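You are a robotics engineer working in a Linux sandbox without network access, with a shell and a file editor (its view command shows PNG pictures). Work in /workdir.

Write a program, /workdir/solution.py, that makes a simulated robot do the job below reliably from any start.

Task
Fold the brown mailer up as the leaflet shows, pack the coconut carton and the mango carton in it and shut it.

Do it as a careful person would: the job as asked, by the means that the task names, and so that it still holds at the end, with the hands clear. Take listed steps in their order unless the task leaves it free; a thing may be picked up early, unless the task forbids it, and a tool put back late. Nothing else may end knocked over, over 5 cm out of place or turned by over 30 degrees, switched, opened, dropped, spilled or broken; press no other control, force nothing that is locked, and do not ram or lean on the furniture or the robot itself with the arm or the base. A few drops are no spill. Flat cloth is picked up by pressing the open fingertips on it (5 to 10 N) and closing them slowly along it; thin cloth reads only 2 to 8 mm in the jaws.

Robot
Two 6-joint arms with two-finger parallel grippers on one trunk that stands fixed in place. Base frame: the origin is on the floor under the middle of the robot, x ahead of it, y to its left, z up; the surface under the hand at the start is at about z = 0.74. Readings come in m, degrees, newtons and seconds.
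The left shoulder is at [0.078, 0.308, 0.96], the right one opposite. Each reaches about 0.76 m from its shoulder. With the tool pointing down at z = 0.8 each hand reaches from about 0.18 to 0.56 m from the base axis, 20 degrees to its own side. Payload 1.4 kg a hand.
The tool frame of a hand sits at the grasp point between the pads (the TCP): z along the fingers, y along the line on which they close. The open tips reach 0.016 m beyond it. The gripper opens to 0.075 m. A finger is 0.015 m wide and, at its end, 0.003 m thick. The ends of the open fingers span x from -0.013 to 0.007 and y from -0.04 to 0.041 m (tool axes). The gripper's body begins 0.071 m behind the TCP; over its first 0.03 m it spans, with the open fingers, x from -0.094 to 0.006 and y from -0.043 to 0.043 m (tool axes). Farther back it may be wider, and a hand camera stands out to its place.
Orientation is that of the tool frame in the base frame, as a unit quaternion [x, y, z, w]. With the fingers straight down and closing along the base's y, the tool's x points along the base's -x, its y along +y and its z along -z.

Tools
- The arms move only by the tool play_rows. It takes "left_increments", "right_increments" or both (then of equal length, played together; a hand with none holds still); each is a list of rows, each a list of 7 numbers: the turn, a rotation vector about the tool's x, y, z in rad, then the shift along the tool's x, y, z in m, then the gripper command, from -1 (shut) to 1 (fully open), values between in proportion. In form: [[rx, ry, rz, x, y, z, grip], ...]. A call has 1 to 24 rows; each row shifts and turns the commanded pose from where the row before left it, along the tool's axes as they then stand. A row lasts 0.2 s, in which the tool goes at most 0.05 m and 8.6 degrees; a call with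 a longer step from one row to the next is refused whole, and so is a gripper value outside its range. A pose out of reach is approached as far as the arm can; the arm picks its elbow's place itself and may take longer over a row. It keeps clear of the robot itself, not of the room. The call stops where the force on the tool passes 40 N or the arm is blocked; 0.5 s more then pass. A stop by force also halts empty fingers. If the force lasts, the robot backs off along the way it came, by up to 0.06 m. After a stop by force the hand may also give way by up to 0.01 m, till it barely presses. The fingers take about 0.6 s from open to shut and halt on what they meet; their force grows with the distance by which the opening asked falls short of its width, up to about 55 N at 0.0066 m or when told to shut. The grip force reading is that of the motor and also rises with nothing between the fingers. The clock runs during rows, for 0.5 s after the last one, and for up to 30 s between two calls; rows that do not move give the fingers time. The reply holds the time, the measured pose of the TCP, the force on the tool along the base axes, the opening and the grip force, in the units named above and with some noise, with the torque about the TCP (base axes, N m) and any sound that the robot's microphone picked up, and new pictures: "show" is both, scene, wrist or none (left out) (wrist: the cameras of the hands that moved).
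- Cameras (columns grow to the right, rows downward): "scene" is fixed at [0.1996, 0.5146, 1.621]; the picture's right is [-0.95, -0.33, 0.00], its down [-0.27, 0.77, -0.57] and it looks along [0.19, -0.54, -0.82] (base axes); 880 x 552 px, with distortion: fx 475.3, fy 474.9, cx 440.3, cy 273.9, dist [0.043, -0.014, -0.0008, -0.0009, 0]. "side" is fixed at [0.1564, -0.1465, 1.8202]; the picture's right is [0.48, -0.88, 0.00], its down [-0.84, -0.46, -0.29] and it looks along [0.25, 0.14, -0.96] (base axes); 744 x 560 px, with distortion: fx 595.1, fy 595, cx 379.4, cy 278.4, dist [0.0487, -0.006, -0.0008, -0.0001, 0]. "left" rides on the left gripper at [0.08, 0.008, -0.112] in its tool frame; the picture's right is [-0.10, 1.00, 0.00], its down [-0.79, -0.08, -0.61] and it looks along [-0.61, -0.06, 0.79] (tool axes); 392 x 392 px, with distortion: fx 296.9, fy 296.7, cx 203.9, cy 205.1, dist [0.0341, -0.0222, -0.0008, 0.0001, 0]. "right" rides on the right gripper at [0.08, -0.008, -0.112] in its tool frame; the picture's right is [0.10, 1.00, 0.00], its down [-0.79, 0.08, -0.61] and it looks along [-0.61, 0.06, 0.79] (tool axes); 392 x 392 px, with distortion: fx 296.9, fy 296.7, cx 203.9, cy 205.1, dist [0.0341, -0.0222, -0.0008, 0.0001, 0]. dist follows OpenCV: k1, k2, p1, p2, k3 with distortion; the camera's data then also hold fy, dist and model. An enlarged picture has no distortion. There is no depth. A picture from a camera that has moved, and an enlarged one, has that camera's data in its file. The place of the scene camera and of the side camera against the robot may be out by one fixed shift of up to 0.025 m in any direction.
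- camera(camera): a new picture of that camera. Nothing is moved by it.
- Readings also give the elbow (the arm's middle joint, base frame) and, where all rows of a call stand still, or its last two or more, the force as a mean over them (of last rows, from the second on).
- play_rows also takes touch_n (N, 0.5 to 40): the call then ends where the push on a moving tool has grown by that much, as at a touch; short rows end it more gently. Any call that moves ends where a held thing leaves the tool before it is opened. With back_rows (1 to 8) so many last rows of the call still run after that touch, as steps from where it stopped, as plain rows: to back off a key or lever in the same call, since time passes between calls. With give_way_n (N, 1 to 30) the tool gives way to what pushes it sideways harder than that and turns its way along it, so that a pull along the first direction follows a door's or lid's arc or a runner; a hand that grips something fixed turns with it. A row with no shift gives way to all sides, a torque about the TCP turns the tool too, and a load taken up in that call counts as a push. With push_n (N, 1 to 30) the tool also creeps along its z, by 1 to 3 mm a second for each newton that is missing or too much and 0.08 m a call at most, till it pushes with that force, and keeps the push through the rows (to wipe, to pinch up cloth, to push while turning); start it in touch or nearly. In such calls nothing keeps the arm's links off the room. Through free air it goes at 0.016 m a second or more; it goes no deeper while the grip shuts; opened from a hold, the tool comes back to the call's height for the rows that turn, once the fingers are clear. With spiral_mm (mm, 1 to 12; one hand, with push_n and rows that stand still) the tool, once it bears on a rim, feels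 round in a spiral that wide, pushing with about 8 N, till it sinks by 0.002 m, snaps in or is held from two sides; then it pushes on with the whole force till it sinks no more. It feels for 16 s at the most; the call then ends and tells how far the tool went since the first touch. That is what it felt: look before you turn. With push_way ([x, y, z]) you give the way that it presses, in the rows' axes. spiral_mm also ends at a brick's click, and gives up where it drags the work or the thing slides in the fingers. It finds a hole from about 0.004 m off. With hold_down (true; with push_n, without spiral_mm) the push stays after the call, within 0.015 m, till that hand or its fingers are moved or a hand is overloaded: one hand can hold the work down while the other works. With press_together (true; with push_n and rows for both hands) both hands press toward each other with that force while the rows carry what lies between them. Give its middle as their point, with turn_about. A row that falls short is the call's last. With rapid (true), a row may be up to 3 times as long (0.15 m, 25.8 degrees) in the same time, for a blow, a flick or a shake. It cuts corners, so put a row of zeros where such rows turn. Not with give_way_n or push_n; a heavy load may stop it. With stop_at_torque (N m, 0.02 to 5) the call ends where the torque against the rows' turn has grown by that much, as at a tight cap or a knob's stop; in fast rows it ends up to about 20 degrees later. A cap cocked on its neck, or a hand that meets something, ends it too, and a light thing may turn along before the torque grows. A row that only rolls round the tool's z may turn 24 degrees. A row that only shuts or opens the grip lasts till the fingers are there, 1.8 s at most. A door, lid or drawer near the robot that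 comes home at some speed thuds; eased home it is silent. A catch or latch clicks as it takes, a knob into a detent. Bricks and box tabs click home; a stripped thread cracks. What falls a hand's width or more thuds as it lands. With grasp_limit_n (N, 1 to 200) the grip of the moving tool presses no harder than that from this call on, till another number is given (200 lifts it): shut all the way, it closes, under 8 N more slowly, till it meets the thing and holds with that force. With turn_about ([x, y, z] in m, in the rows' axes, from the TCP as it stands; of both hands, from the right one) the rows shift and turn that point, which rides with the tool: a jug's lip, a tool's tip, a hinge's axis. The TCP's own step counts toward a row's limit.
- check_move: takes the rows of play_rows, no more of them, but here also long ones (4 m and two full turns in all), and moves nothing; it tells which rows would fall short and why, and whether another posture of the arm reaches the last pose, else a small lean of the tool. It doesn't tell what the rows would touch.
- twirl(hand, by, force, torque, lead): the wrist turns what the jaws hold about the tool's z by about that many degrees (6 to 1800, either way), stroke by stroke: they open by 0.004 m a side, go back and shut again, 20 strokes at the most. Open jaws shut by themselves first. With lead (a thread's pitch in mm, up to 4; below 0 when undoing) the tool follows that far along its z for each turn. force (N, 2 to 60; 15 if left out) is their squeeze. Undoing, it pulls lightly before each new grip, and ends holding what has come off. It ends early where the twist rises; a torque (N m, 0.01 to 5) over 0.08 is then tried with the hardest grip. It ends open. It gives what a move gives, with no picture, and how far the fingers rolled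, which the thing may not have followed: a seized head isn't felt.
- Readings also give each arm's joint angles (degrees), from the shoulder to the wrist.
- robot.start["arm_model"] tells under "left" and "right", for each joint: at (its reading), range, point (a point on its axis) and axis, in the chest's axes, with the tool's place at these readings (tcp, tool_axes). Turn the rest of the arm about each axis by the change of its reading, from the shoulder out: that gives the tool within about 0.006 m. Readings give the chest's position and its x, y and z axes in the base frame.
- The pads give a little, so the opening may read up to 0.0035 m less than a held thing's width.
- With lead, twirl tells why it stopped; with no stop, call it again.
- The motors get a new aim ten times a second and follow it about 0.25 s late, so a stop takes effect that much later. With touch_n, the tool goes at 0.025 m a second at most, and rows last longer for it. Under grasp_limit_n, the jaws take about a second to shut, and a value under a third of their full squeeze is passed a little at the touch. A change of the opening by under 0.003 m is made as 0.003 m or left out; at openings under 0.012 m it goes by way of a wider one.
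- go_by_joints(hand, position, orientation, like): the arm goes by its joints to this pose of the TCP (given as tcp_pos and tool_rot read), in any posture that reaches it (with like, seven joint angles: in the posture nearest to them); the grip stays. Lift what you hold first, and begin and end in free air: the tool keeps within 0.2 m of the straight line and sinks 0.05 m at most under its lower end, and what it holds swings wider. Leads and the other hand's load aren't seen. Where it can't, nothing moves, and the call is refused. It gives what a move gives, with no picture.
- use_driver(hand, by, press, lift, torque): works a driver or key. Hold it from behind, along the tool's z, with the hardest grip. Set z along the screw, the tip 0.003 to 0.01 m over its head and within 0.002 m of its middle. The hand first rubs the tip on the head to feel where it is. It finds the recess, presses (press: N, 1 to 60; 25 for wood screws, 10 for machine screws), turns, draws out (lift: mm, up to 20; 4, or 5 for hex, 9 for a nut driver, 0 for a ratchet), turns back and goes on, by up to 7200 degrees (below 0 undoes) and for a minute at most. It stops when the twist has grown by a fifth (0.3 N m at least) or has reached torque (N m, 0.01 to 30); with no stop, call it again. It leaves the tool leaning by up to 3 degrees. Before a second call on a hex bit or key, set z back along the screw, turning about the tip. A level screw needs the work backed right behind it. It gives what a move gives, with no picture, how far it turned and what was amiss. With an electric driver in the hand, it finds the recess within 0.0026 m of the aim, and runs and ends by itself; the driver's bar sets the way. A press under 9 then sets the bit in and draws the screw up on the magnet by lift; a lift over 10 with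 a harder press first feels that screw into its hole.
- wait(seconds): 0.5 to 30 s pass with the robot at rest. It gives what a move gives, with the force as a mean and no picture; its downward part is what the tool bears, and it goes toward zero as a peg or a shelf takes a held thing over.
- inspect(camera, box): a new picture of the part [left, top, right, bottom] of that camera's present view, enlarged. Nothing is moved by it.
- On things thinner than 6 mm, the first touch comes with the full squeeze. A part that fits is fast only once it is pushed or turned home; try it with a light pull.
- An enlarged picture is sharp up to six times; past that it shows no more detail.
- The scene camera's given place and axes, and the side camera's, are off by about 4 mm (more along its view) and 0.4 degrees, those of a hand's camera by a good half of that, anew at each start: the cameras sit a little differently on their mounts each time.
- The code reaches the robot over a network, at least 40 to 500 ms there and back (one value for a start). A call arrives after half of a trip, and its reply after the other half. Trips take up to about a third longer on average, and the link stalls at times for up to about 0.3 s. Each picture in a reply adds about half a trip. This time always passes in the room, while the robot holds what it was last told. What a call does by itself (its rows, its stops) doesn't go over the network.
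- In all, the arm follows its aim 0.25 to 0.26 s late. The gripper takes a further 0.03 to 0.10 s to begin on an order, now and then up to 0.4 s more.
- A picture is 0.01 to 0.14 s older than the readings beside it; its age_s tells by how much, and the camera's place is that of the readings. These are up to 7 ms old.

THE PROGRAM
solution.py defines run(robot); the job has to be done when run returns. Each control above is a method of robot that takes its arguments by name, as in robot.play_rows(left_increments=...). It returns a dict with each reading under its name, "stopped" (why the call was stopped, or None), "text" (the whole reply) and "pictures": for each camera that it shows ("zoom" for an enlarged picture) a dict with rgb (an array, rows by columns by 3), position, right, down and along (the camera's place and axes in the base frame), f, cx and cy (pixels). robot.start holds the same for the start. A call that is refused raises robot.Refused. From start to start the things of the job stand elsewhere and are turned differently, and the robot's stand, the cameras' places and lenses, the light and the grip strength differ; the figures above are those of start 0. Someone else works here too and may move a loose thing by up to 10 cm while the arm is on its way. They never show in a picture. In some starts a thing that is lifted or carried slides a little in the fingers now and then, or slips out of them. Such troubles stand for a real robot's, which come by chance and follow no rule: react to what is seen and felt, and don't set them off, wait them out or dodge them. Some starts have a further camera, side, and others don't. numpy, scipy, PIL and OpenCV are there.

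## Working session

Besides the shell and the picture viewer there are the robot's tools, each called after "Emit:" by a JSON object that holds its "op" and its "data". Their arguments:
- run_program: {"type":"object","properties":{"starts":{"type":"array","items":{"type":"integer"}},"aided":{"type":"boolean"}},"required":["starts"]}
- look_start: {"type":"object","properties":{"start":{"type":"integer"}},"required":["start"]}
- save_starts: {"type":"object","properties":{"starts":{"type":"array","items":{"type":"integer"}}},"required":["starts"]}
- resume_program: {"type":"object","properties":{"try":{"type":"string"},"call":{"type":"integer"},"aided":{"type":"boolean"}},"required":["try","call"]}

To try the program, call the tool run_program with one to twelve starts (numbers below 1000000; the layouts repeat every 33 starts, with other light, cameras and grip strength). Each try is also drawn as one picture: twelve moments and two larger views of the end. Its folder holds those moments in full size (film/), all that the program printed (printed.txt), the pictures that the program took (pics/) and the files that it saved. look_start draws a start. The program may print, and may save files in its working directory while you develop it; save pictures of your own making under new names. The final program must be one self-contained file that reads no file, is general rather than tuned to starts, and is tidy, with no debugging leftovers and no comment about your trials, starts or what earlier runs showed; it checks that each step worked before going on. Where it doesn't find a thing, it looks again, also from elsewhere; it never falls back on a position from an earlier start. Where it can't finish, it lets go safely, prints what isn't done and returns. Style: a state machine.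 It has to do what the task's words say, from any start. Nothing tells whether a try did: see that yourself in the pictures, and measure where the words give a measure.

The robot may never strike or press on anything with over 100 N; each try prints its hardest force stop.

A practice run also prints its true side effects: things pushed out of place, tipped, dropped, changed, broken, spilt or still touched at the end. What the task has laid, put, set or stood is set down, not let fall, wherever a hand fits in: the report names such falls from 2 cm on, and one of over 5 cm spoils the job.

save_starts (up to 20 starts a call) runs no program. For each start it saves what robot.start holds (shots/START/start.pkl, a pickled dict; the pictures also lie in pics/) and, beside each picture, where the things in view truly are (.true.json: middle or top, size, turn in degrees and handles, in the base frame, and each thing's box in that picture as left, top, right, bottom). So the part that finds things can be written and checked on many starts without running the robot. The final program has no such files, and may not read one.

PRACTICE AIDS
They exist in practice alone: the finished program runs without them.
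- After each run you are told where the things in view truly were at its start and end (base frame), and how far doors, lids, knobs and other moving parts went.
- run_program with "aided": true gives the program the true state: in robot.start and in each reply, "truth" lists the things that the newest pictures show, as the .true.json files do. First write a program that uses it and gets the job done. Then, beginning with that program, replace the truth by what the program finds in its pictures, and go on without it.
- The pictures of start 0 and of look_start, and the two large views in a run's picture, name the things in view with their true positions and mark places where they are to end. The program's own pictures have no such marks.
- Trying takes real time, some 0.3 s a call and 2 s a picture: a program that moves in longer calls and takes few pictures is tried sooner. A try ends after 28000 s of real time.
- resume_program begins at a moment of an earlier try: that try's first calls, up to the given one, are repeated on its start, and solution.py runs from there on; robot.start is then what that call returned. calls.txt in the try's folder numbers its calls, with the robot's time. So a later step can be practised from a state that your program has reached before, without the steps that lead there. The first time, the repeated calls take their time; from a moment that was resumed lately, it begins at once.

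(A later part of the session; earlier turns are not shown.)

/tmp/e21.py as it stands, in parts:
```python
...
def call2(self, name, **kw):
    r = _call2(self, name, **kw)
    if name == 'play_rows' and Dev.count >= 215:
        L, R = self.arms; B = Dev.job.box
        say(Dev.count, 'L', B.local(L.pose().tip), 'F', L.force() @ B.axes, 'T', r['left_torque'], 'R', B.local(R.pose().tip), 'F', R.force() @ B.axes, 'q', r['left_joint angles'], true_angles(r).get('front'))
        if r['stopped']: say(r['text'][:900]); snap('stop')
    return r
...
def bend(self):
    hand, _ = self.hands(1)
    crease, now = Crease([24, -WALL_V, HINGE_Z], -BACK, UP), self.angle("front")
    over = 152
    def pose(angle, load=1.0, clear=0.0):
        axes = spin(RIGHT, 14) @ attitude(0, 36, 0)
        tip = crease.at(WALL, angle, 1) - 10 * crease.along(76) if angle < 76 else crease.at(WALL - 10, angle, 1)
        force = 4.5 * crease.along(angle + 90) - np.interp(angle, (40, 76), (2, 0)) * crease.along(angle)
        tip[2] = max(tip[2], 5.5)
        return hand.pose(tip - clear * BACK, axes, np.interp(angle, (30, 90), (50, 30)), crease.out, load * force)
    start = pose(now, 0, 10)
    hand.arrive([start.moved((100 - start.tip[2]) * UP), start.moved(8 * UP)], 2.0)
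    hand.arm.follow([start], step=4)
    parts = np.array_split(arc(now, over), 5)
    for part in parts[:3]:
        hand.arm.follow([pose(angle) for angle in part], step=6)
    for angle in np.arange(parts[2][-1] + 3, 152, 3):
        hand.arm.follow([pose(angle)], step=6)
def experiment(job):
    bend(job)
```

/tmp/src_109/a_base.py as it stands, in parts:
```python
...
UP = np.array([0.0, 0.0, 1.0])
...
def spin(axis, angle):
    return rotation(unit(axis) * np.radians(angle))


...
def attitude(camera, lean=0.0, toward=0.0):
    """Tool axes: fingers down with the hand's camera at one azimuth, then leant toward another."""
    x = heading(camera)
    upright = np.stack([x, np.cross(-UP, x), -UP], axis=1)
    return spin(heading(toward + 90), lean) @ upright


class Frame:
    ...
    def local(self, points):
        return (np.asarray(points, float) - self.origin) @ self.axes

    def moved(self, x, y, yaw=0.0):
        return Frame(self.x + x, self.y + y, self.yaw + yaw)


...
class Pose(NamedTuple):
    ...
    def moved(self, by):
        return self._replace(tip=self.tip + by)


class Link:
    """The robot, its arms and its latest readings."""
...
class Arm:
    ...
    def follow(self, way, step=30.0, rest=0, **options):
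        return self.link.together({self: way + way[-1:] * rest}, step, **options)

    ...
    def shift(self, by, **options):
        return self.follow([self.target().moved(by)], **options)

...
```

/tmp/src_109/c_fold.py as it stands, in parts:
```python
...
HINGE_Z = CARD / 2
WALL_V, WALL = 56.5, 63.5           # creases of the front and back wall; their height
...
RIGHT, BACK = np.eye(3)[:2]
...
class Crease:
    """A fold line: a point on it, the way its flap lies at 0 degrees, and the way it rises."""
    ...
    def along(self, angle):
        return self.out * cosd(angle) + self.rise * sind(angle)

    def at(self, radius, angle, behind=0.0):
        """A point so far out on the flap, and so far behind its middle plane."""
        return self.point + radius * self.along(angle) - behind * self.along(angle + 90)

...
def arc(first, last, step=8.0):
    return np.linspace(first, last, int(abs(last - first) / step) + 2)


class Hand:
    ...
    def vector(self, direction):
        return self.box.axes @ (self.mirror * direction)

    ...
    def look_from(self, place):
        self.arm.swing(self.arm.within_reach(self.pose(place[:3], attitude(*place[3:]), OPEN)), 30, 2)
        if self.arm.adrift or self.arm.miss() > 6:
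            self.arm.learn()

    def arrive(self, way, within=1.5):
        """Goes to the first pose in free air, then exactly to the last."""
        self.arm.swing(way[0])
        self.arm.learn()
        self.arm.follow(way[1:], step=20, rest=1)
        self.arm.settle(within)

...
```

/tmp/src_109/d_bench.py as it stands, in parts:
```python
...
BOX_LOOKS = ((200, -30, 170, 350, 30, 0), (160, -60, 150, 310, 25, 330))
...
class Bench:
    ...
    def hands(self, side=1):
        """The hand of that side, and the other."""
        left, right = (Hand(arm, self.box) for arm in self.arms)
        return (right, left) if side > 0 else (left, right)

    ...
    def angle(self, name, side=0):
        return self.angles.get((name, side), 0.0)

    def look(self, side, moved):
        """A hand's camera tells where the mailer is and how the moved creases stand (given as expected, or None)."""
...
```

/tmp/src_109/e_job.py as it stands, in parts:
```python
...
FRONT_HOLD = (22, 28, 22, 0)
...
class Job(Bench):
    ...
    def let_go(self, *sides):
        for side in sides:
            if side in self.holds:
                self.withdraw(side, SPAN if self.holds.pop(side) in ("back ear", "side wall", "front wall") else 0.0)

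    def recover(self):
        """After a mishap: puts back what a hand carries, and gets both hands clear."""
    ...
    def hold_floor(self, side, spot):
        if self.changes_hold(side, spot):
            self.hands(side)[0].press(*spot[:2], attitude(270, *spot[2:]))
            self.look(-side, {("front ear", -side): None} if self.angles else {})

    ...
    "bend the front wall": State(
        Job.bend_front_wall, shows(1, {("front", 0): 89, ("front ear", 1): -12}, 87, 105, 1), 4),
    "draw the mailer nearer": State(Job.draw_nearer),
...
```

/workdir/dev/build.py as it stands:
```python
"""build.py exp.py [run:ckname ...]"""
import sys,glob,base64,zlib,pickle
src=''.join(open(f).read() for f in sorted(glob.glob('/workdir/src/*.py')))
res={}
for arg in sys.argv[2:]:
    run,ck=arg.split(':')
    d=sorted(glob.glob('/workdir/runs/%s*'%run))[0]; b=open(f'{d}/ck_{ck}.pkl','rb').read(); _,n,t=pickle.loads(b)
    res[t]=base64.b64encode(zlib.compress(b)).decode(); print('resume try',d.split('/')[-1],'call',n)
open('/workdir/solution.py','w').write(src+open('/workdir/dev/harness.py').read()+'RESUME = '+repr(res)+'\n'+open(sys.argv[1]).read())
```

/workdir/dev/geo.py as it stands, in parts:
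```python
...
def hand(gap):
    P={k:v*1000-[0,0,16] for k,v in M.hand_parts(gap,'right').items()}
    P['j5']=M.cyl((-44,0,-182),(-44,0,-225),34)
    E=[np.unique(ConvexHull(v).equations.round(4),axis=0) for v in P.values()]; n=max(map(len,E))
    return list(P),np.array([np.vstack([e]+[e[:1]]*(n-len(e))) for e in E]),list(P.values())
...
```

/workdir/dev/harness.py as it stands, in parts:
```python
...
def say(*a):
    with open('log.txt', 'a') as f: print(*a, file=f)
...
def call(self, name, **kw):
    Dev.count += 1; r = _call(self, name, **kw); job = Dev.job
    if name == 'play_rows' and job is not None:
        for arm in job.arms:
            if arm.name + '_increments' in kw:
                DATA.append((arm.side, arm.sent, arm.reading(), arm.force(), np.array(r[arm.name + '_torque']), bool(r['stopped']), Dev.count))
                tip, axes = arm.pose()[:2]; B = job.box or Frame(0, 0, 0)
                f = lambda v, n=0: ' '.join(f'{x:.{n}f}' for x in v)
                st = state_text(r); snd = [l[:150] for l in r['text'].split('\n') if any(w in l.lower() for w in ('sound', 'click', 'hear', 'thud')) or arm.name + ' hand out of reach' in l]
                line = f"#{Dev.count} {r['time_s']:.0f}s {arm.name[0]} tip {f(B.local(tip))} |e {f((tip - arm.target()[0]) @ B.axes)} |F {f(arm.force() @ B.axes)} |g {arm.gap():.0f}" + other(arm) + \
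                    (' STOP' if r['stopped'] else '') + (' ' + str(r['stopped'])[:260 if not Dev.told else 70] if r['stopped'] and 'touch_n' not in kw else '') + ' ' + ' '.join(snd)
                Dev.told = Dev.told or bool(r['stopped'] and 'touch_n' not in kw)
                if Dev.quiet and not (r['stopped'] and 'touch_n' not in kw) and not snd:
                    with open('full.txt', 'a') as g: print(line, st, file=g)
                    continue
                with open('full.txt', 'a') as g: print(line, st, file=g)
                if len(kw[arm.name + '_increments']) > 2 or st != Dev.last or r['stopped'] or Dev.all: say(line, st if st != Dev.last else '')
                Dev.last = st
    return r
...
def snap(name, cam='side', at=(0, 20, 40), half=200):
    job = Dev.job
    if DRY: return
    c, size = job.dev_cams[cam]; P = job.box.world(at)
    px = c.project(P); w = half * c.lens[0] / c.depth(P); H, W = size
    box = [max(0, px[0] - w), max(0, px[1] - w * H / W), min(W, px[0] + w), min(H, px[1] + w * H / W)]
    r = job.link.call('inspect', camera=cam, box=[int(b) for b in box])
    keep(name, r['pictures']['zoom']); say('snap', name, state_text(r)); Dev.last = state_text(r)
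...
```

Emit:
{"op": "resume_program", "data": {"try": "110_start652792", "call": 210, "aided": true}}

```text
start 652792: the program ran to its end; ended at 473 s after 23 calls; force stops 0; side effects: mailer is still touched; mailer front is still touched; picture: runs/111_start652792/film.png
truly, at the start (base frame, m): brown mailer middle [0.546, 0.188, 0.741], turned 150.0 degrees; coconut carton middle [0.398, 0.433, 0.75], turned -154.0 degrees; brown mailer inside top [0.544, 0.184, 0.743], turned 150.0 degrees; mango carton middle [0.638, -0.178, 0.75], turned 101.0 degrees; brown mailer right inner wall middle [0.378, 0.286, 0.741], turned to 0.0 degrees (shut 90.0, open 0.0); brown mailer right wall top middle [0.408, 0.268, 0.741], turned to 0.0 degrees (shut 90.0, open 0.0); brown mailer right outer wall middle [0.438, 0.251, 0.741], turned to -0.0 degrees (shut 90.0, open 0.0); brown mailer right front ear middle [0.49, 0.32, 0.741], turned to -0.0 degrees (shut 90.0, open 0.0); brown mailer right back ear middle [0.403, 0.171, 0.741], turned to 0.0 degrees (shut 90.0, open 0.0); brown mailer right lid wing middle [0.367, 0.09, 0.741], turned to 0.0 degrees (shut 90.0, open 0.0); brown mailer front wall middle [0.59, 0.263, 0.741], turned to 0.0 degrees (shut 90.0, open 0.0); brown mailer back wall middle [0.501, 0.112, 0.741], turned to -0.0 degrees (shut 90.0, open 0.0); brown mailer lid middle [0.458, 0.037, 0.741], turned to -0.0 degrees (shut 90.0, open 0.0); brown mailer tuck flap middle [0.416, -0.034, 0.741], turned to -0.0 degrees (shut 90.0, open 0.0); brown mailer left front ear middle [0.689, 0.204, 0.741], turned to -0.0 degrees (shut 90.0, open 0.0); brown mailer left back ear middle [0.601, 0.055, 0.741], turned to 0.0 degrees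 (shut 90.0, open 0.0)
truly, at the end (base frame, m): brown mailer middle [0.397, 0.005, 0.741], turned -89.0 degrees; coconut carton middle [0.398, 0.433, 0.75], turned -154.0 degrees; brown mailer inside top [0.401, 0.005, 0.743], turned -89.0 degrees; mango carton middle [0.478, -0.362, 0.75], turned 1.0 degrees; brown mailer front wall middle [0.367, 0.005, 0.758], turned to 147.1 degrees (shut 90.0, open 0.0); brown mailer back wall middle [0.485, 0.007, 0.742], turned to 0.0 degrees (shut 90.0, open 0.0); brown mailer right front ear middle [0.362, -0.108, 0.768], turned to -28.0 degrees (shut 90.0, open 0.0); brown mailer left outer wall middle [0.394, 0.13, 0.742], turned to 0.0 degrees (shut 90.0, open 0.0); brown mailer right outer wall middle [0.4, -0.12, 0.741], turned to -0.0 degrees (shut 90.0, open 0.0); brown mailer left back ear middle [0.481, 0.122, 0.742], turned to 0.4 degrees (shut 90.0, open 0.0); brown mailer left front ear middle [0.357, 0.116, 0.768], turned to -27.7 degrees (shut 90.0, open 0.0); brown mailer right back ear middle [0.486, -0.108, 0.742], turned to 0.0 degrees (shut 90.0, open 0.0); brown mailer left wall top middle [0.393, 0.165, 0.742], turned to -0.0 degrees (shut 90.0, open 0.0); brown mailer right wall top middle [0.401, -0.155, 0.742], turned to 1.2 degrees (shut 90.0, open 0.0); brown mailer lid middle [0.571, 0.009, 0.742], turned to -0.1 degrees (shut 90.0, open 0.0); brown mailer left lid wing middle [0.569, 0.115, 0.742], turned to 0.4 degrees (shut 90.0, open 0.0)
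truly, parts that move: brown mailer right inner wall turns from 90 (shut) to 0 (open) degrees: 0 at the start, 0 to 0.1 on the way, 0.1 at the end; brown mailer right wall top turns from 90 (shut) to 0 (open) degrees: 0 at the start, -0.1 to 1.3 on the way, 1.2 at the end; brown mailer right outer wall turns from 90 (shut) to 0 (open) degrees: -0 at the start, -1.6 to -0 on the way, -0 at the end; brown mailer right front ear turns from 90 (shut) to 0 (open) degrees: -0 at the start, -28 to 51.8 on the way, -28 at the end; brown mailer right back ear turns from 90 (shut) to 0 (open) degrees: 0 at the start, 0 to 0.1 on the way, 0 at the end; brown mailer right lid wing turns from 90 (shut) to 0 (open) degrees: 0 at the start, 0 to 0 on the way, 0 at the end; brown mailer front wall turns from 90 (shut) to 0 (open) degrees: 0 at the start, 0 to 147.1 on the way, 147.1 at the end; brown mailer back wall turns from 90 (shut) to 0 (open) degrees: -0 at the start, -0 to -0 on the way, 0 at the end
```

```bash
cd /workdir && cat src/*.py > solution.py; cut -c1-1000 $(ls -d runs/111*)/log.txt
```

```text
215 L [-24.5  27.    1.4] F [-1.2 -1.6 24. ] T [-0.16, -0.17, 0.03] R [ 23.2 -60.4  54.3] F [ 1.3 -5.6  3. ] q [25.8, 57.0, 0.0, 76.3, 41.5, 71.4, 30.1] 64.3
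216 L [-24.4  27.    1.4] F [-2.2 -1.3 23.7] T [-0.14, -0.16, 0.01] R [ 23.3 -32.4  59. ] F [ 0.1 -5.3  0.1] q [25.8, 57.0, 0.0, 76.3, 41.5, 71.4, 30.1] 98.7
217 L [-24.4  27.    1.4] F [-1.4 -0.  22. ] T [-0.15, -0.15, 0.02] R [ 23.4 -30.2  58.8] F [-1.1 -6.  -0.2] q [25.8, 57.0, 0.0, 76.3, 41.5, 71.4, 30.1] 101.4
218 L [-24.4  27.    1.4] F [-2.1  0.4 22.6] T [-0.16, -0.12, -0.02] R [ 23.5 -28.2  58. ] F [ 1.5 -6.1  3.2] q [25.8, 57.0, 0.0, 76.3, 41.5, 71.4, 30.1] 103.8
219 L [-24.8  27.2   1.3] F [-1.7 -1.5 25. ] T [-0.15, -0.18, 0.0] R [ 23.7 -26.7  57.4] F [ 1.7 -6.8  6.8] q [25.8, 57.0, 0.0, 76.3, 41.5, 71.4, 30.1] 105.5
220 L [-24.8  27.2   1.5] F [-2.7 -0.4 25. ] T [-0.15, -0.2, 0.01] R [ 22.9 -22.8  56.4] F [ 3.3 -5.5  6.4] q [25.8, 57.0, 0.0, 76.3, 41.6, 71.4, 30.1] 110.4
221 L [-24.8  27.2   1.6] F [-2.2 -0.5 24.6] T [-0.18, -0.16, 0.0] R [ 23.3 -20.2  55.4] F [ 2.8 -5.   5.9] q [25.8, 57.0, 0.0, 76.3, 41.6, 71.4, 30.1] 113.6
222 L [-24.8  27.2   1.7] F [-1.8 -0.5 24. ] T [-0.16, -0.17, 0.0] R [ 23.  -16.9  54.7] F [ 1.7 -6.1  4.4] q [25.8, 57.0, 0.0, 76.3, 41.6, 71.4, 30.1] 117.7
223 L [-24.9  27.4   1.3] F [-1.9  0.2 22.6] T [-0.16, -0.12, 0.01] R [ 23.4 -14.   52.9] F [ 0.9 -5.6  2.1] q [25.8, 57.0, 0.0, 76.3, 41.5, 71.5, 30.1] 120.6
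224 L [-24.9  27.5   1.2] F [-1.5  0.5 23.2] T [-0.13, -0.17, -0.01] R [ 23.4 -11.1  51.3] F [ 0.5 -4.8  3.1] q [25.8, 57.0, 0.0, 76.3, 41.5, 71.5, 30.1] 124.4
225 L [-24.9  27.5   1.2] F [ 0.5 -2.  23.4] T [-0.09, -0.15, 0.07] R [23.7 -8.3 49.3] F [-1.6 -2.   2. ] q [25.8, 57.0, 0.0, 76.3, 41.5, 71.5, 30.1] 128.4
226 L [-24.9  27.5   1.2] F [-1.  -0.2 23.1] T [-0.15, -0.15, 0.06] R [23.3 -6.4 48. ] F [ 0.1 -3.7  1.9] q [25.8, 57.0, 0.0, 76.3, 41.5, 71.5, 30.1] 130.8
227 L [-24.9  27.5   1.2] F [-3.4 -1.5 23. ] T [-0.1, -0.15, 0.03] R [23.4 -4.9 46.4] F [-0.6 -4.   1.7] q [25.8, 57.0, 0.0, 76.3, 41.5, 71.5, 30.1] 133.2
228 L [-24.9  27.5   1.2] F [-1.2 -0.5 22.4] T [-0.13, -0.11, 0.03] R [23.4 -3.4 45.2] F [ 1.1 -6.5  3.7] q [25.8, 57.0, 0.0, 76.3, 41.5, 71.5, 30.1] 134.9
229 L [-24.9  27.5   1.2] F [-1.1 -1.2 23.5] T [-0.17, -0.15, 0.02] R [23.7 -2.5 43.3] F [ 1.8 -5.4  6.7] q [25.8, 57.0, 0.0, 76.3, 41.5, 71.5, 30.1] 137.0
230 L [-24.9  27.5   1.2] F [-0.9 -0.4 22.7] T [-0.16, -0.16, 0.0] R [23.6 -0.4 40.9] F [ 2.3 -5.9  9.4] q [25.8, 57.0, 0.0, 76.3, 41.5, 71.5, 30.1] 140.3
231 L [-24.9  27.5   1.2] F [-2.1  0.3 22.5] T [-0.17, -0.13, 0.02] R [23.7  0.7 39.1] F [ 3.2 -5.6  9.5] q [25.8, 57.0, 0.0, 76.3, 41.5, 71.5, 30.1] 142.7
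232 L [-24.9  27.6   1.2] F [-2.  -0.8 23.2] T [-0.17, -0.15, 0.0] R [23.4  2.  37.4] F [ 4.1 -6.2 10. ] q [25.8, 57.0, 0.0, 76.3, 41.5, 71.5, 30.1] 144.8
233 L [-24.9  27.6   1.2] F [-1.9 -1.9 23.6] T [-0.17, -0.13, 0.02] R [23.4  2.9 35.6] F [ 4.2 -6.3 12.3] q [25.8, 57.0, 0.0, 76.3, 41.4, 71.5, 30.1] 147.0
```

```bash
cd /workdir && grep -E '^#21[5-9]|^#22[0-3]|^#24[3-9]' runs/110_start652792/full.txt | grep -o '^#[0-9]*\|\[[^]]*\]' | tr '\n' ' '; echo
python - <<'EOF'
s=open('/tmp/e21.py').read()
s=s.replace("""    for part in parts[:3]:""","""    for part in parts:""").replace("""    for angle in np.arange(parts[2][-1] + 3, 152, 3):
        hand.arm.follow([pose(angle)], step=6)
""","")
s=s.replace("if r['stopped']: say(r['text'][:900]); snap('stop')","say(len(kw.get('right_increments', [])), 'rows')\n        if r['stopped']: say(r['text'][:900]); say(np.array(kw['right_increments']) * 1000); snap('stop')")
open('/tmp/e22.py','w').write(s)
EOF
python dev/build.py /tmp/e22.py 110_start652792:5
```

```text
#215 [396 5 1 -89/0] #216 [396 5 1 -89/0] #217 [403 6 2 -88/0] #218 [404 6 1 -88/0] #219 [404 6 1 -88/0] #220 [408 4 1 -85/0] #221 [408 4 1 -85/0] #223 [408 4 1 -85/0] #243 [408 4 1 -85/0] #244 [408 4 1 -85/0] #245 [408 4 1 -85/0] #246 [409 4 1 -85/0] #247 [409 4 1 -85/0] #248 [409 4 1 -85/0] 
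resume try 110_start652792 call 210
```

Emit:
{"op": "resume_program", "data": {"try": "110_start652792", "call": 210}}

```text
start 652792: the program ran to its end; ended at 463 s after 8 calls; force stops 0; side effects: mailer is still touched; mailer front is still touched; picture: runs/112_start652792/film.png
truly, at the start (base frame, m): brown mailer middle [0.546, 0.188, 0.741], turned 150.0 degrees; coconut carton middle [0.398, 0.433, 0.75], turned -154.0 degrees; brown mailer inside top [0.544, 0.184, 0.743], turned 150.0 degrees; mango carton middle [0.638, -0.178, 0.75], turned 101.0 degrees; brown mailer right inner wall middle [0.378, 0.286, 0.741], turned to 0.0 degrees (shut 90.0, open 0.0); brown mailer right wall top middle [0.408, 0.268, 0.741], turned to 0.0 degrees (shut 90.0, open 0.0); brown mailer right outer wall middle [0.438, 0.251, 0.741], turned to -0.0 degrees (shut 90.0, open 0.0); brown mailer right front ear middle [0.49, 0.32, 0.741], turned to -0.0 degrees (shut 90.0, open 0.0); brown mailer right back ear middle [0.403, 0.171, 0.741], turned to 0.0 degrees (shut 90.0, open 0.0); brown mailer right lid wing middle [0.367, 0.09, 0.741], turned to 0.0 degrees (shut 90.0, open 0.0); brown mailer front wall middle [0.59, 0.263, 0.741], turned to 0.0 degrees (shut 90.0, open 0.0); brown mailer back wall middle [0.501, 0.112, 0.741], turned to -0.0 degrees (shut 90.0, open 0.0); brown mailer lid middle [0.458, 0.037, 0.741], turned to -0.0 degrees (shut 90.0, open 0.0); brown mailer tuck flap middle [0.416, -0.034, 0.741], turned to -0.0 degrees (shut 90.0, open 0.0); brown mailer left front ear middle [0.689, 0.204, 0.741], turned to -0.0 degrees (shut 90.0, open 0.0); brown mailer left back ear middle [0.601, 0.055, 0.741],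 turned to 0.0 degrees (shut 90.0, open 0.0)
truly, at the end (base frame, m): brown mailer middle [0.397, 0.005, 0.741], turned -88.0 degrees; coconut carton middle [0.398, 0.433, 0.75], turned -154.0 degrees; brown mailer inside top [0.401, 0.005, 0.743], turned -88.0 degrees; mango carton middle [0.478, -0.362, 0.75], turned 1.0 degrees; brown mailer front wall middle [0.367, 0.004, 0.758], turned to 147.4 degrees (shut 90.0, open 0.0); brown mailer back wall middle [0.485, 0.008, 0.742], turned to 0.0 degrees (shut 90.0, open 0.0); brown mailer right front ear middle [0.363, -0.108, 0.768], turned to -27.9 degrees (shut 90.0, open 0.0); brown mailer left outer wall middle [0.394, 0.13, 0.742], turned to 0.0 degrees (shut 90.0, open 0.0); brown mailer right outer wall middle [0.401, -0.12, 0.741], turned to -0.0 degrees (shut 90.0, open 0.0); brown mailer left back ear middle [0.481, 0.123, 0.742], turned to 0.6 degrees (shut 90.0, open 0.0); brown mailer left front ear middle [0.357, 0.116, 0.767], turned to -27.1 degrees (shut 90.0, open 0.0); brown mailer right back ear middle [0.487, -0.107, 0.742], turned to 0.1 degrees (shut 90.0, open 0.0); brown mailer left wall top middle [0.393, 0.165, 0.742], turned to -0.1 degrees (shut 90.0, open 0.0); brown mailer right wall top middle [0.402, -0.155, 0.742], turned to 1.2 degrees (shut 90.0, open 0.0); brown mailer lid middle [0.572, 0.01, 0.742], turned to -0.0 degrees (shut 90.0, open 0.0); brown mailer left lid wing middle [0.569, 0.115, 0.742], turned to 0.6 degrees (shut 90.0, open 0.0)
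truly, parts that move: brown mailer right inner wall turns from 90 (shut) to 0 (open) degrees: 0 at the start, 0 to 0.1 on the way, 0.1 at the end; brown mailer right wall top turns from 90 (shut) to 0 (open) degrees: 0 at the start, -0.1 to 1.2 on the way, 1.2 at the end; brown mailer right outer wall turns from 90 (shut) to 0 (open) degrees: -0 at the start, -0 to 0.1 on the way, -0 at the end; brown mailer right front ear turns from 90 (shut) to 0 (open) degrees: -0 at the start, -27.9 to 8.8 on the way, -27.9 at the end; brown mailer right back ear turns from 90 (shut) to 0 (open) degrees: 0 at the start, 0 to 0.1 on the way, 0.1 at the end; brown mailer right lid wing turns from 90 (shut) to 0 (open) degrees: 0 at the start, 0 to 0 on the way, 0 at the end; brown mailer front wall turns from 90 (shut) to 0 (open) degrees: 0 at the start, 0 to 147.4 on the way, 147.4 at the end; brown mailer back wall turns from 90 (shut) to 0 (open) degrees: -0 at the start, -0 to -0 on the way, 0 at the end
```

```bash
cd /workdir && cat src/*.py > solution.py; cut -c1-1000 $(ls -d runs/112*)/log.txt
```

```text
215 L [-24.7  27.1   1.2] F [-2.4 -1.8 23.2] T [-0.18, -0.19, 0.04] R [ 21.8 -61.3  54.1] F [ 1.5 -6.   2.5] q [25.8, 57.0, 0.0, 76.3, 41.5, 71.5, 30.1] None
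8 rows
216 L [-24.7  27.1   1.3] F [-2.1 -0.9 23.9] T [-0.17, -0.14, 0.02] R [ 22.8 -31.7  59.8] F [-0.7 -5.1 -0.8] q [25.8, 57.0, 0.0, 76.3, 41.5, 71.5, 30.1] None
7 rows
217 L [-24.8  27.7   1.3] F [-1.4  0.8 21.9] T [-0.14, -0.14, 0.01] R [22.6 -5.9 48.4] F [-0.8 -4.9  2.8] q [25.8, 56.9, 0.0, 76.4, 41.4, 71.6, 30.1] None
8 rows
218 L [-24.9  28.1   1.3] F [-1.1 -0.7 23. ] T [-0.1, -0.17, 0.03] R [22.1  3.7 34.6] F [ 5.3 -6.1 18.8] q [25.8, 56.9, 0.0, 76.4, 41.3, 71.6, 30.1] None
6 rows
```

```bash
cd /workdir && cat > /tmp/e23.py <<'EOF'
_call2 = Link.call
def call2(self, name, **kw):
    r = _call2(self, name, **kw)
    if name == 'play_rows' and r['stopped']:
        say('STOPTEXT', r['text'][:700].replace('\n', ' | '))
    return r
Link.call = call2
def cycle(self, step, count):
    self.hold_floor(-1, FRONT_HOLD)
    hand, _ = self.hands(1)
    crease, now = Crease([24, -WALL_V, HINGE_Z], -BACK, UP), self.angle("front")
    def pose(angle, load=1.0, clear=0.0):
        axes = spin(RIGHT, 14) @ attitude(0, 36, 0)
        tip = crease.at(WALL, angle, 1) - 10 * crease.along(76) if angle < 76 else crease.at(WALL - 10, angle, 1)
        force = 4.5 * crease.along(angle + 90) - np.interp(angle, (40, 76), (2, 0)) * crease.along(angle)
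        tip[2] = max(tip[2], 5.5)
        return hand.pose(tip - clear * BACK, axes, np.interp(angle, (30, 90), (50, 30)), crease.out, load * force)
    start = pose(now, 0, 10)
    hand.arrive([start.moved((100 - start.tip[2]) * UP), start.moved(8 * UP)], 2.0)
    hand.arm.follow([start], step=4)
    hand.arm.follow([pose(angle) for angle in arc(now, 66)], step=6)
    for k in range(count):
        for part in np.array_split(arc(66, 136), 2):
            hand.arm.follow([pose(angle) for angle in part], step=step)
        L, R = self.arms; B = self.box
        say('cycle', k, 'L', B.local(L.pose().tip), L.force() @ B.axes, 'R', B.local(R.pose().tip), R.force() @ B.axes)
        hand.arm.follow([pose(angle, 0.3) for angle in arc(130, 66)], step=10)
    hand.arm.shift(hand.vector([25, -4, 50]))
def experiment(job):
    for n in range(5):
        try:
            cycle(job, 6, 4)
            job.let_go(1, -1); job.hands(1)[0].look_from(BOX_LOOKS[0])
        except Failed as e:
            job.recover()
        job.look(1, {("front", 0): 70, ("front ear", 1): 0})
EOF
python dev/build.py /tmp/e23.py 110_start652792:5
```

```text
resume try 110_start652792 call 210
```

Emit:
{"op": "resume_program", "data": {"try": "110_start652792", "call": 210}}

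```text
start 652792: the program ran to its end; ended at 816 s after 176 calls; force stops 0; side effects: none; picture: runs/113_start652792/film.png
truly, at the start (base frame, m): brown mailer middle [0.546, 0.188, 0.741], turned 150.0 degrees; coconut carton middle [0.398, 0.433, 0.75], turned -154.0 degrees; brown mailer inside top [0.544, 0.184, 0.743], turned 150.0 degrees; mango carton middle [0.638, -0.178, 0.75], turned 101.0 degrees; brown mailer right inner wall middle [0.378, 0.286, 0.741], turned to 0.0 degrees (shut 90.0, open 0.0); brown mailer right wall top middle [0.408, 0.268, 0.741], turned to 0.0 degrees (shut 90.0, open 0.0); brown mailer right outer wall middle [0.438, 0.251, 0.741], turned to -0.0 degrees (shut 90.0, open 0.0); brown mailer right front ear middle [0.49, 0.32, 0.741], turned to -0.0 degrees (shut 90.0, open 0.0); brown mailer right back ear middle [0.403, 0.171, 0.741], turned to 0.0 degrees (shut 90.0, open 0.0); brown mailer right lid wing middle [0.367, 0.09, 0.741], turned to 0.0 degrees (shut 90.0, open 0.0); brown mailer front wall middle [0.59, 0.263, 0.741], turned to 0.0 degrees (shut 90.0, open 0.0); brown mailer back wall middle [0.501, 0.112, 0.741], turned to -0.0 degrees (shut 90.0, open 0.0); brown mailer lid middle [0.458, 0.037, 0.741], turned to -0.0 degrees (shut 90.0, open 0.0); brown mailer tuck flap middle [0.416, -0.034, 0.741], turned to -0.0 degrees (shut 90.0, open 0.0); brown mailer left front ear middle [0.689, 0.204, 0.741], turned to -0.0 degrees (shut 90.0, open 0.0); brown mailer left back ear middle [0.601, 0.055, 0.741], turned to 0.0 degrees (shut 90.0, open 0.0)
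truly, at the end (base frame, m): brown mailer middle [0.398, 0.006, 0.742], turned -89.0 degrees; coconut carton middle [0.398, 0.433, 0.75], turned -154.0 degrees; brown mailer inside top [0.402, 0.006, 0.743], turned -89.0 degrees; mango carton middle [0.478, -0.362, 0.75], turned 1.0 degrees; brown mailer right front ear middle [0.34, -0.11, 0.771], turned to -2.4 degrees (shut 90.0, open 0.0); brown mailer right wall top middle [0.402, -0.154, 0.742], turned to 1.1 degrees (shut 90.0, open 0.0); brown mailer right inner wall middle [0.403, -0.188, 0.742], turned to 0.1 degrees (shut 90.0, open 0.0); brown mailer right outer wall middle [0.401, -0.119, 0.742], turned to 0.0 degrees (shut 90.0, open 0.0); brown mailer left front ear middle [0.335, 0.12, 0.771], turned to -0.9 degrees (shut 90.0, open 0.0); brown mailer left inner wall middle [0.394, 0.2, 0.742], turned to 0.0 degrees (shut 90.0, open 0.0); brown mailer left wall top middle [0.394, 0.166, 0.742], turned to -0.1 degrees (shut 90.0, open 0.0); brown mailer left outer wall middle [0.395, 0.131, 0.742], turned to 0.2 degrees (shut 90.0, open 0.0); brown mailer right back ear middle [0.488, -0.107, 0.742], turned to 0.1 degrees (shut 90.0, open 0.0); brown mailer front wall middle [0.338, 0.005, 0.772], turned to 82.9 degrees (shut 90.0, open 0.0); brown mailer left back ear middle [0.482, 0.123, 0.742], turned to 0.6 degrees (shut 90.0, open 0.0); brown mailer back wall middle [0.486, 0.008, 0.742], turned to 0.0 degrees (shut 90.0, open 0.0)
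truly, parts that move: brown mailer right inner wall turns from 90 (shut) to 0 (open) degrees: 0 at the start, 0 to 0.1 on the way, 0.1 at the end; brown mailer right wall top turns from 90 (shut) to 0 (open) degrees: 0 at the start, -0.1 to 1.3 on the way, 1.1 at the end; brown mailer right outer wall turns from 90 (shut) to 0 (open) degrees: -0 at the start, -0 to -0 on the way, 0 at the end; brown mailer right front ear turns from 90 (shut) to 0 (open) degrees: -0 at the start, -9.6 to 8.8 on the way, -2.4 at the end; brown mailer right back ear turns from 90 (shut) to 0 (open) degrees: 0 at the start, 0 to 0.1 on the way, 0.1 at the end; brown mailer right lid wing turns from 90 (shut) to 0 (open) degrees: 0 at the start, 0 to 0 on the way, 0 at the end; brown mailer front wall turns from 90 (shut) to 0 (open) degrees: 0 at the start, 0 to 139.9 on the way, 82.9 at the end; brown mailer back wall turns from 90 (shut) to 0 (open) degrees: -0 at the start, -0 to -0 on the way, 0 at the end
```

```bash
cd /workdir && cat src/*.py > solution.py; cut -c1-760 $(ls -d runs/113*)/log.txt | head -50
```

```text
cycle 0 L [-24.6  27.6   1.5] [-1.6  0.7 22.7] R [22.5 -2.1 43.5] [ 2.5 -5.8  6.8]
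cycle 1 L [-24.6  27.7   1.3] [-1.6 -1.5 23.6] R [23.7  0.4 44.6] [ 2.4 -5.6  8.2]
cycle 2 L [-24.7  27.7   1.3] [-0.7 -1.2 24.3] R [23.7  1.3 45.1] [ 1.7 -3.9  7.9]
cycle 3 L [-24.7  27.8   1.3] [-1.6 -0.1 24.2] R [23.8  1.2 44.5] [ 1.9 -4.2  8.4]
  look R [400 -12 -91] off 2 -0 -0.1 a0.86 front=79/11 feR=3/? 
  look R [400 -12 -91] off 2 0 -0.1 a0.80 feR=2/? *front=79/11 
cycle 0 L [-23.8  26.6   1.2] [-1.  -1.  24.1] R [21.5  1.  48.1] [ 0.9 -4.6  4.9]
cycle 1 L [-23.7  26.4   1.4] [-2.1 -1.9 24.3] R [24.8  0.9 46.8] [ 2.8 -4.8  6.1]
cycle 2 L [-23.6  26.4   1.4] [-0.8 -0.8 24.3] R [24.5  2.4 47. ] [ 1.5 -3.7  7.1]
cycle 3 L [-23.6  26.4   1.4] [-0.9 -1.2 24.3] R [24.8  2.8 46.6] [ 2.2 -4.5  8.8]
  look R [400 -12 -91] off 2 0 -0.1 a0.85 front=81/11 feR=1/? 
  look R [400 -12 -91] off 2 -0 -0.1 a0.81 feR=0/? *front=81/11 
cycle 0 L [-24.9  27.2   1.6] [-2.5 -1.5 23.9] R [24.2  1.6 46.3] [ 2.5 -4.8  6.6]
cycle 1 L [-24.9  27.3   1.6] [-2.6 -0.8 23.8] R [24.1  1.8 45.3] [ 3.7 -4.3  8.1]
cycle 2 L [-24.8  27.3   1.6] [-1.6 -1.8 23.9] R [25.4  2.  45.7] [ 3.4 -5.7  6.7]
cycle 3 L [-25.   27.3   1.5] [-1.3 -0.3 24.4] R [25.3  1.5 45.1] [ 3.8 -5.6  8. ]
  look R [400 -12 -91] off 2 0 -0.1 a0.87 front=82/11 feR=-1/? 
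  look R [400 -12 -91] off 3 -0 -0.1 a0.84 feR=-1/? *front=82/11 
cycle 0 L [-24.8  25.1   1.4] [-2.  -2.2 23.5] R [25.5  0.3 44.6] [ 2.4 -4.7  6.1]
cycle 1 L [-24.8  25.3   1.4] [-2.5 -1.8 23.4] R [25.1  0.1 45.6] [ 1.5 -4.6  6.9]
cycle 2 L [-24.8  25.3   1.4] [-2.4 -1.8 23.2] R [25.9  0.5 45.3] [ 4.2 -5.4  7.1]
cycle 3 L [-24.7  25.3   1.4] [-3.  -1.8 25.1] R [25.2  1.1 46.1] [ 4.8 -4.6  6.5]
  look R [401 -12 -91] off 3 -0 -0.2 a0.87 front=83/11 feR=-1/? 
  look R [401 -12 -91] off 3 -0 -0.1 a0.82 feR=-1/? *front=83/11 
cycle 0 L [-24.5  28.1   1.3] [-0.6 -1.5 23.9] R [26.2 -0.7 43.6] [ 2.5 -4.8  8.5]
cycle 1 L [-24.3  27.9   1.3] [-0.7 -1.6 22.7] R [25.9 -0.6 43.3] [ 3.7 -4.3  8. ]
cycle 2 L [-24.2  27.9   1.3] [-1.1 -1.7 23.1] R [25.4 -0.3 44. ] [ 3.3 -4.4  7.6]
cycle 3 L [-24.   28.    1.2] [-0.5 -2.2 24.2] R [26.  -0.1 44.3] [ 3.3 -5.5  7.8]
  look R [401 -12 -91] off 3 -0 -0.2 a0.87 front=83/11 feR=-1/? 
```

```bash
cd /workdir && python - <<'EOF'
p='src/e_job.py'; s=open(p).read()
a='''{("front", 0): 89, ("front ear", 1): -12}, 87, 105, 1), 4),'''
assert s.count(a)==1
open(p,'w').write(s.replace(a, a[:-3]+'7),'))
EOF
cat src/*.py > solution.py; diff solution.py /tmp/solution_109.py; cp solution.py /tmp/solution_114.py
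for n in 848933 217582 770435 159494 254823 228290 377840 267755 842456 584090 216878 882933; do ls -d runs/*start$n 2>/dev/null; done
```

```text
2201c2201
<         Job.bend_front_wall, shows(1, {("front", 0): 89, ("front ear", 1): -12}, 87, 105, 1), 7),
---
>         Job.bend_front_wall, shows(1, {("front", 0): 89, ("front ear", 1): -12}, 87, 105, 1), 4),
```

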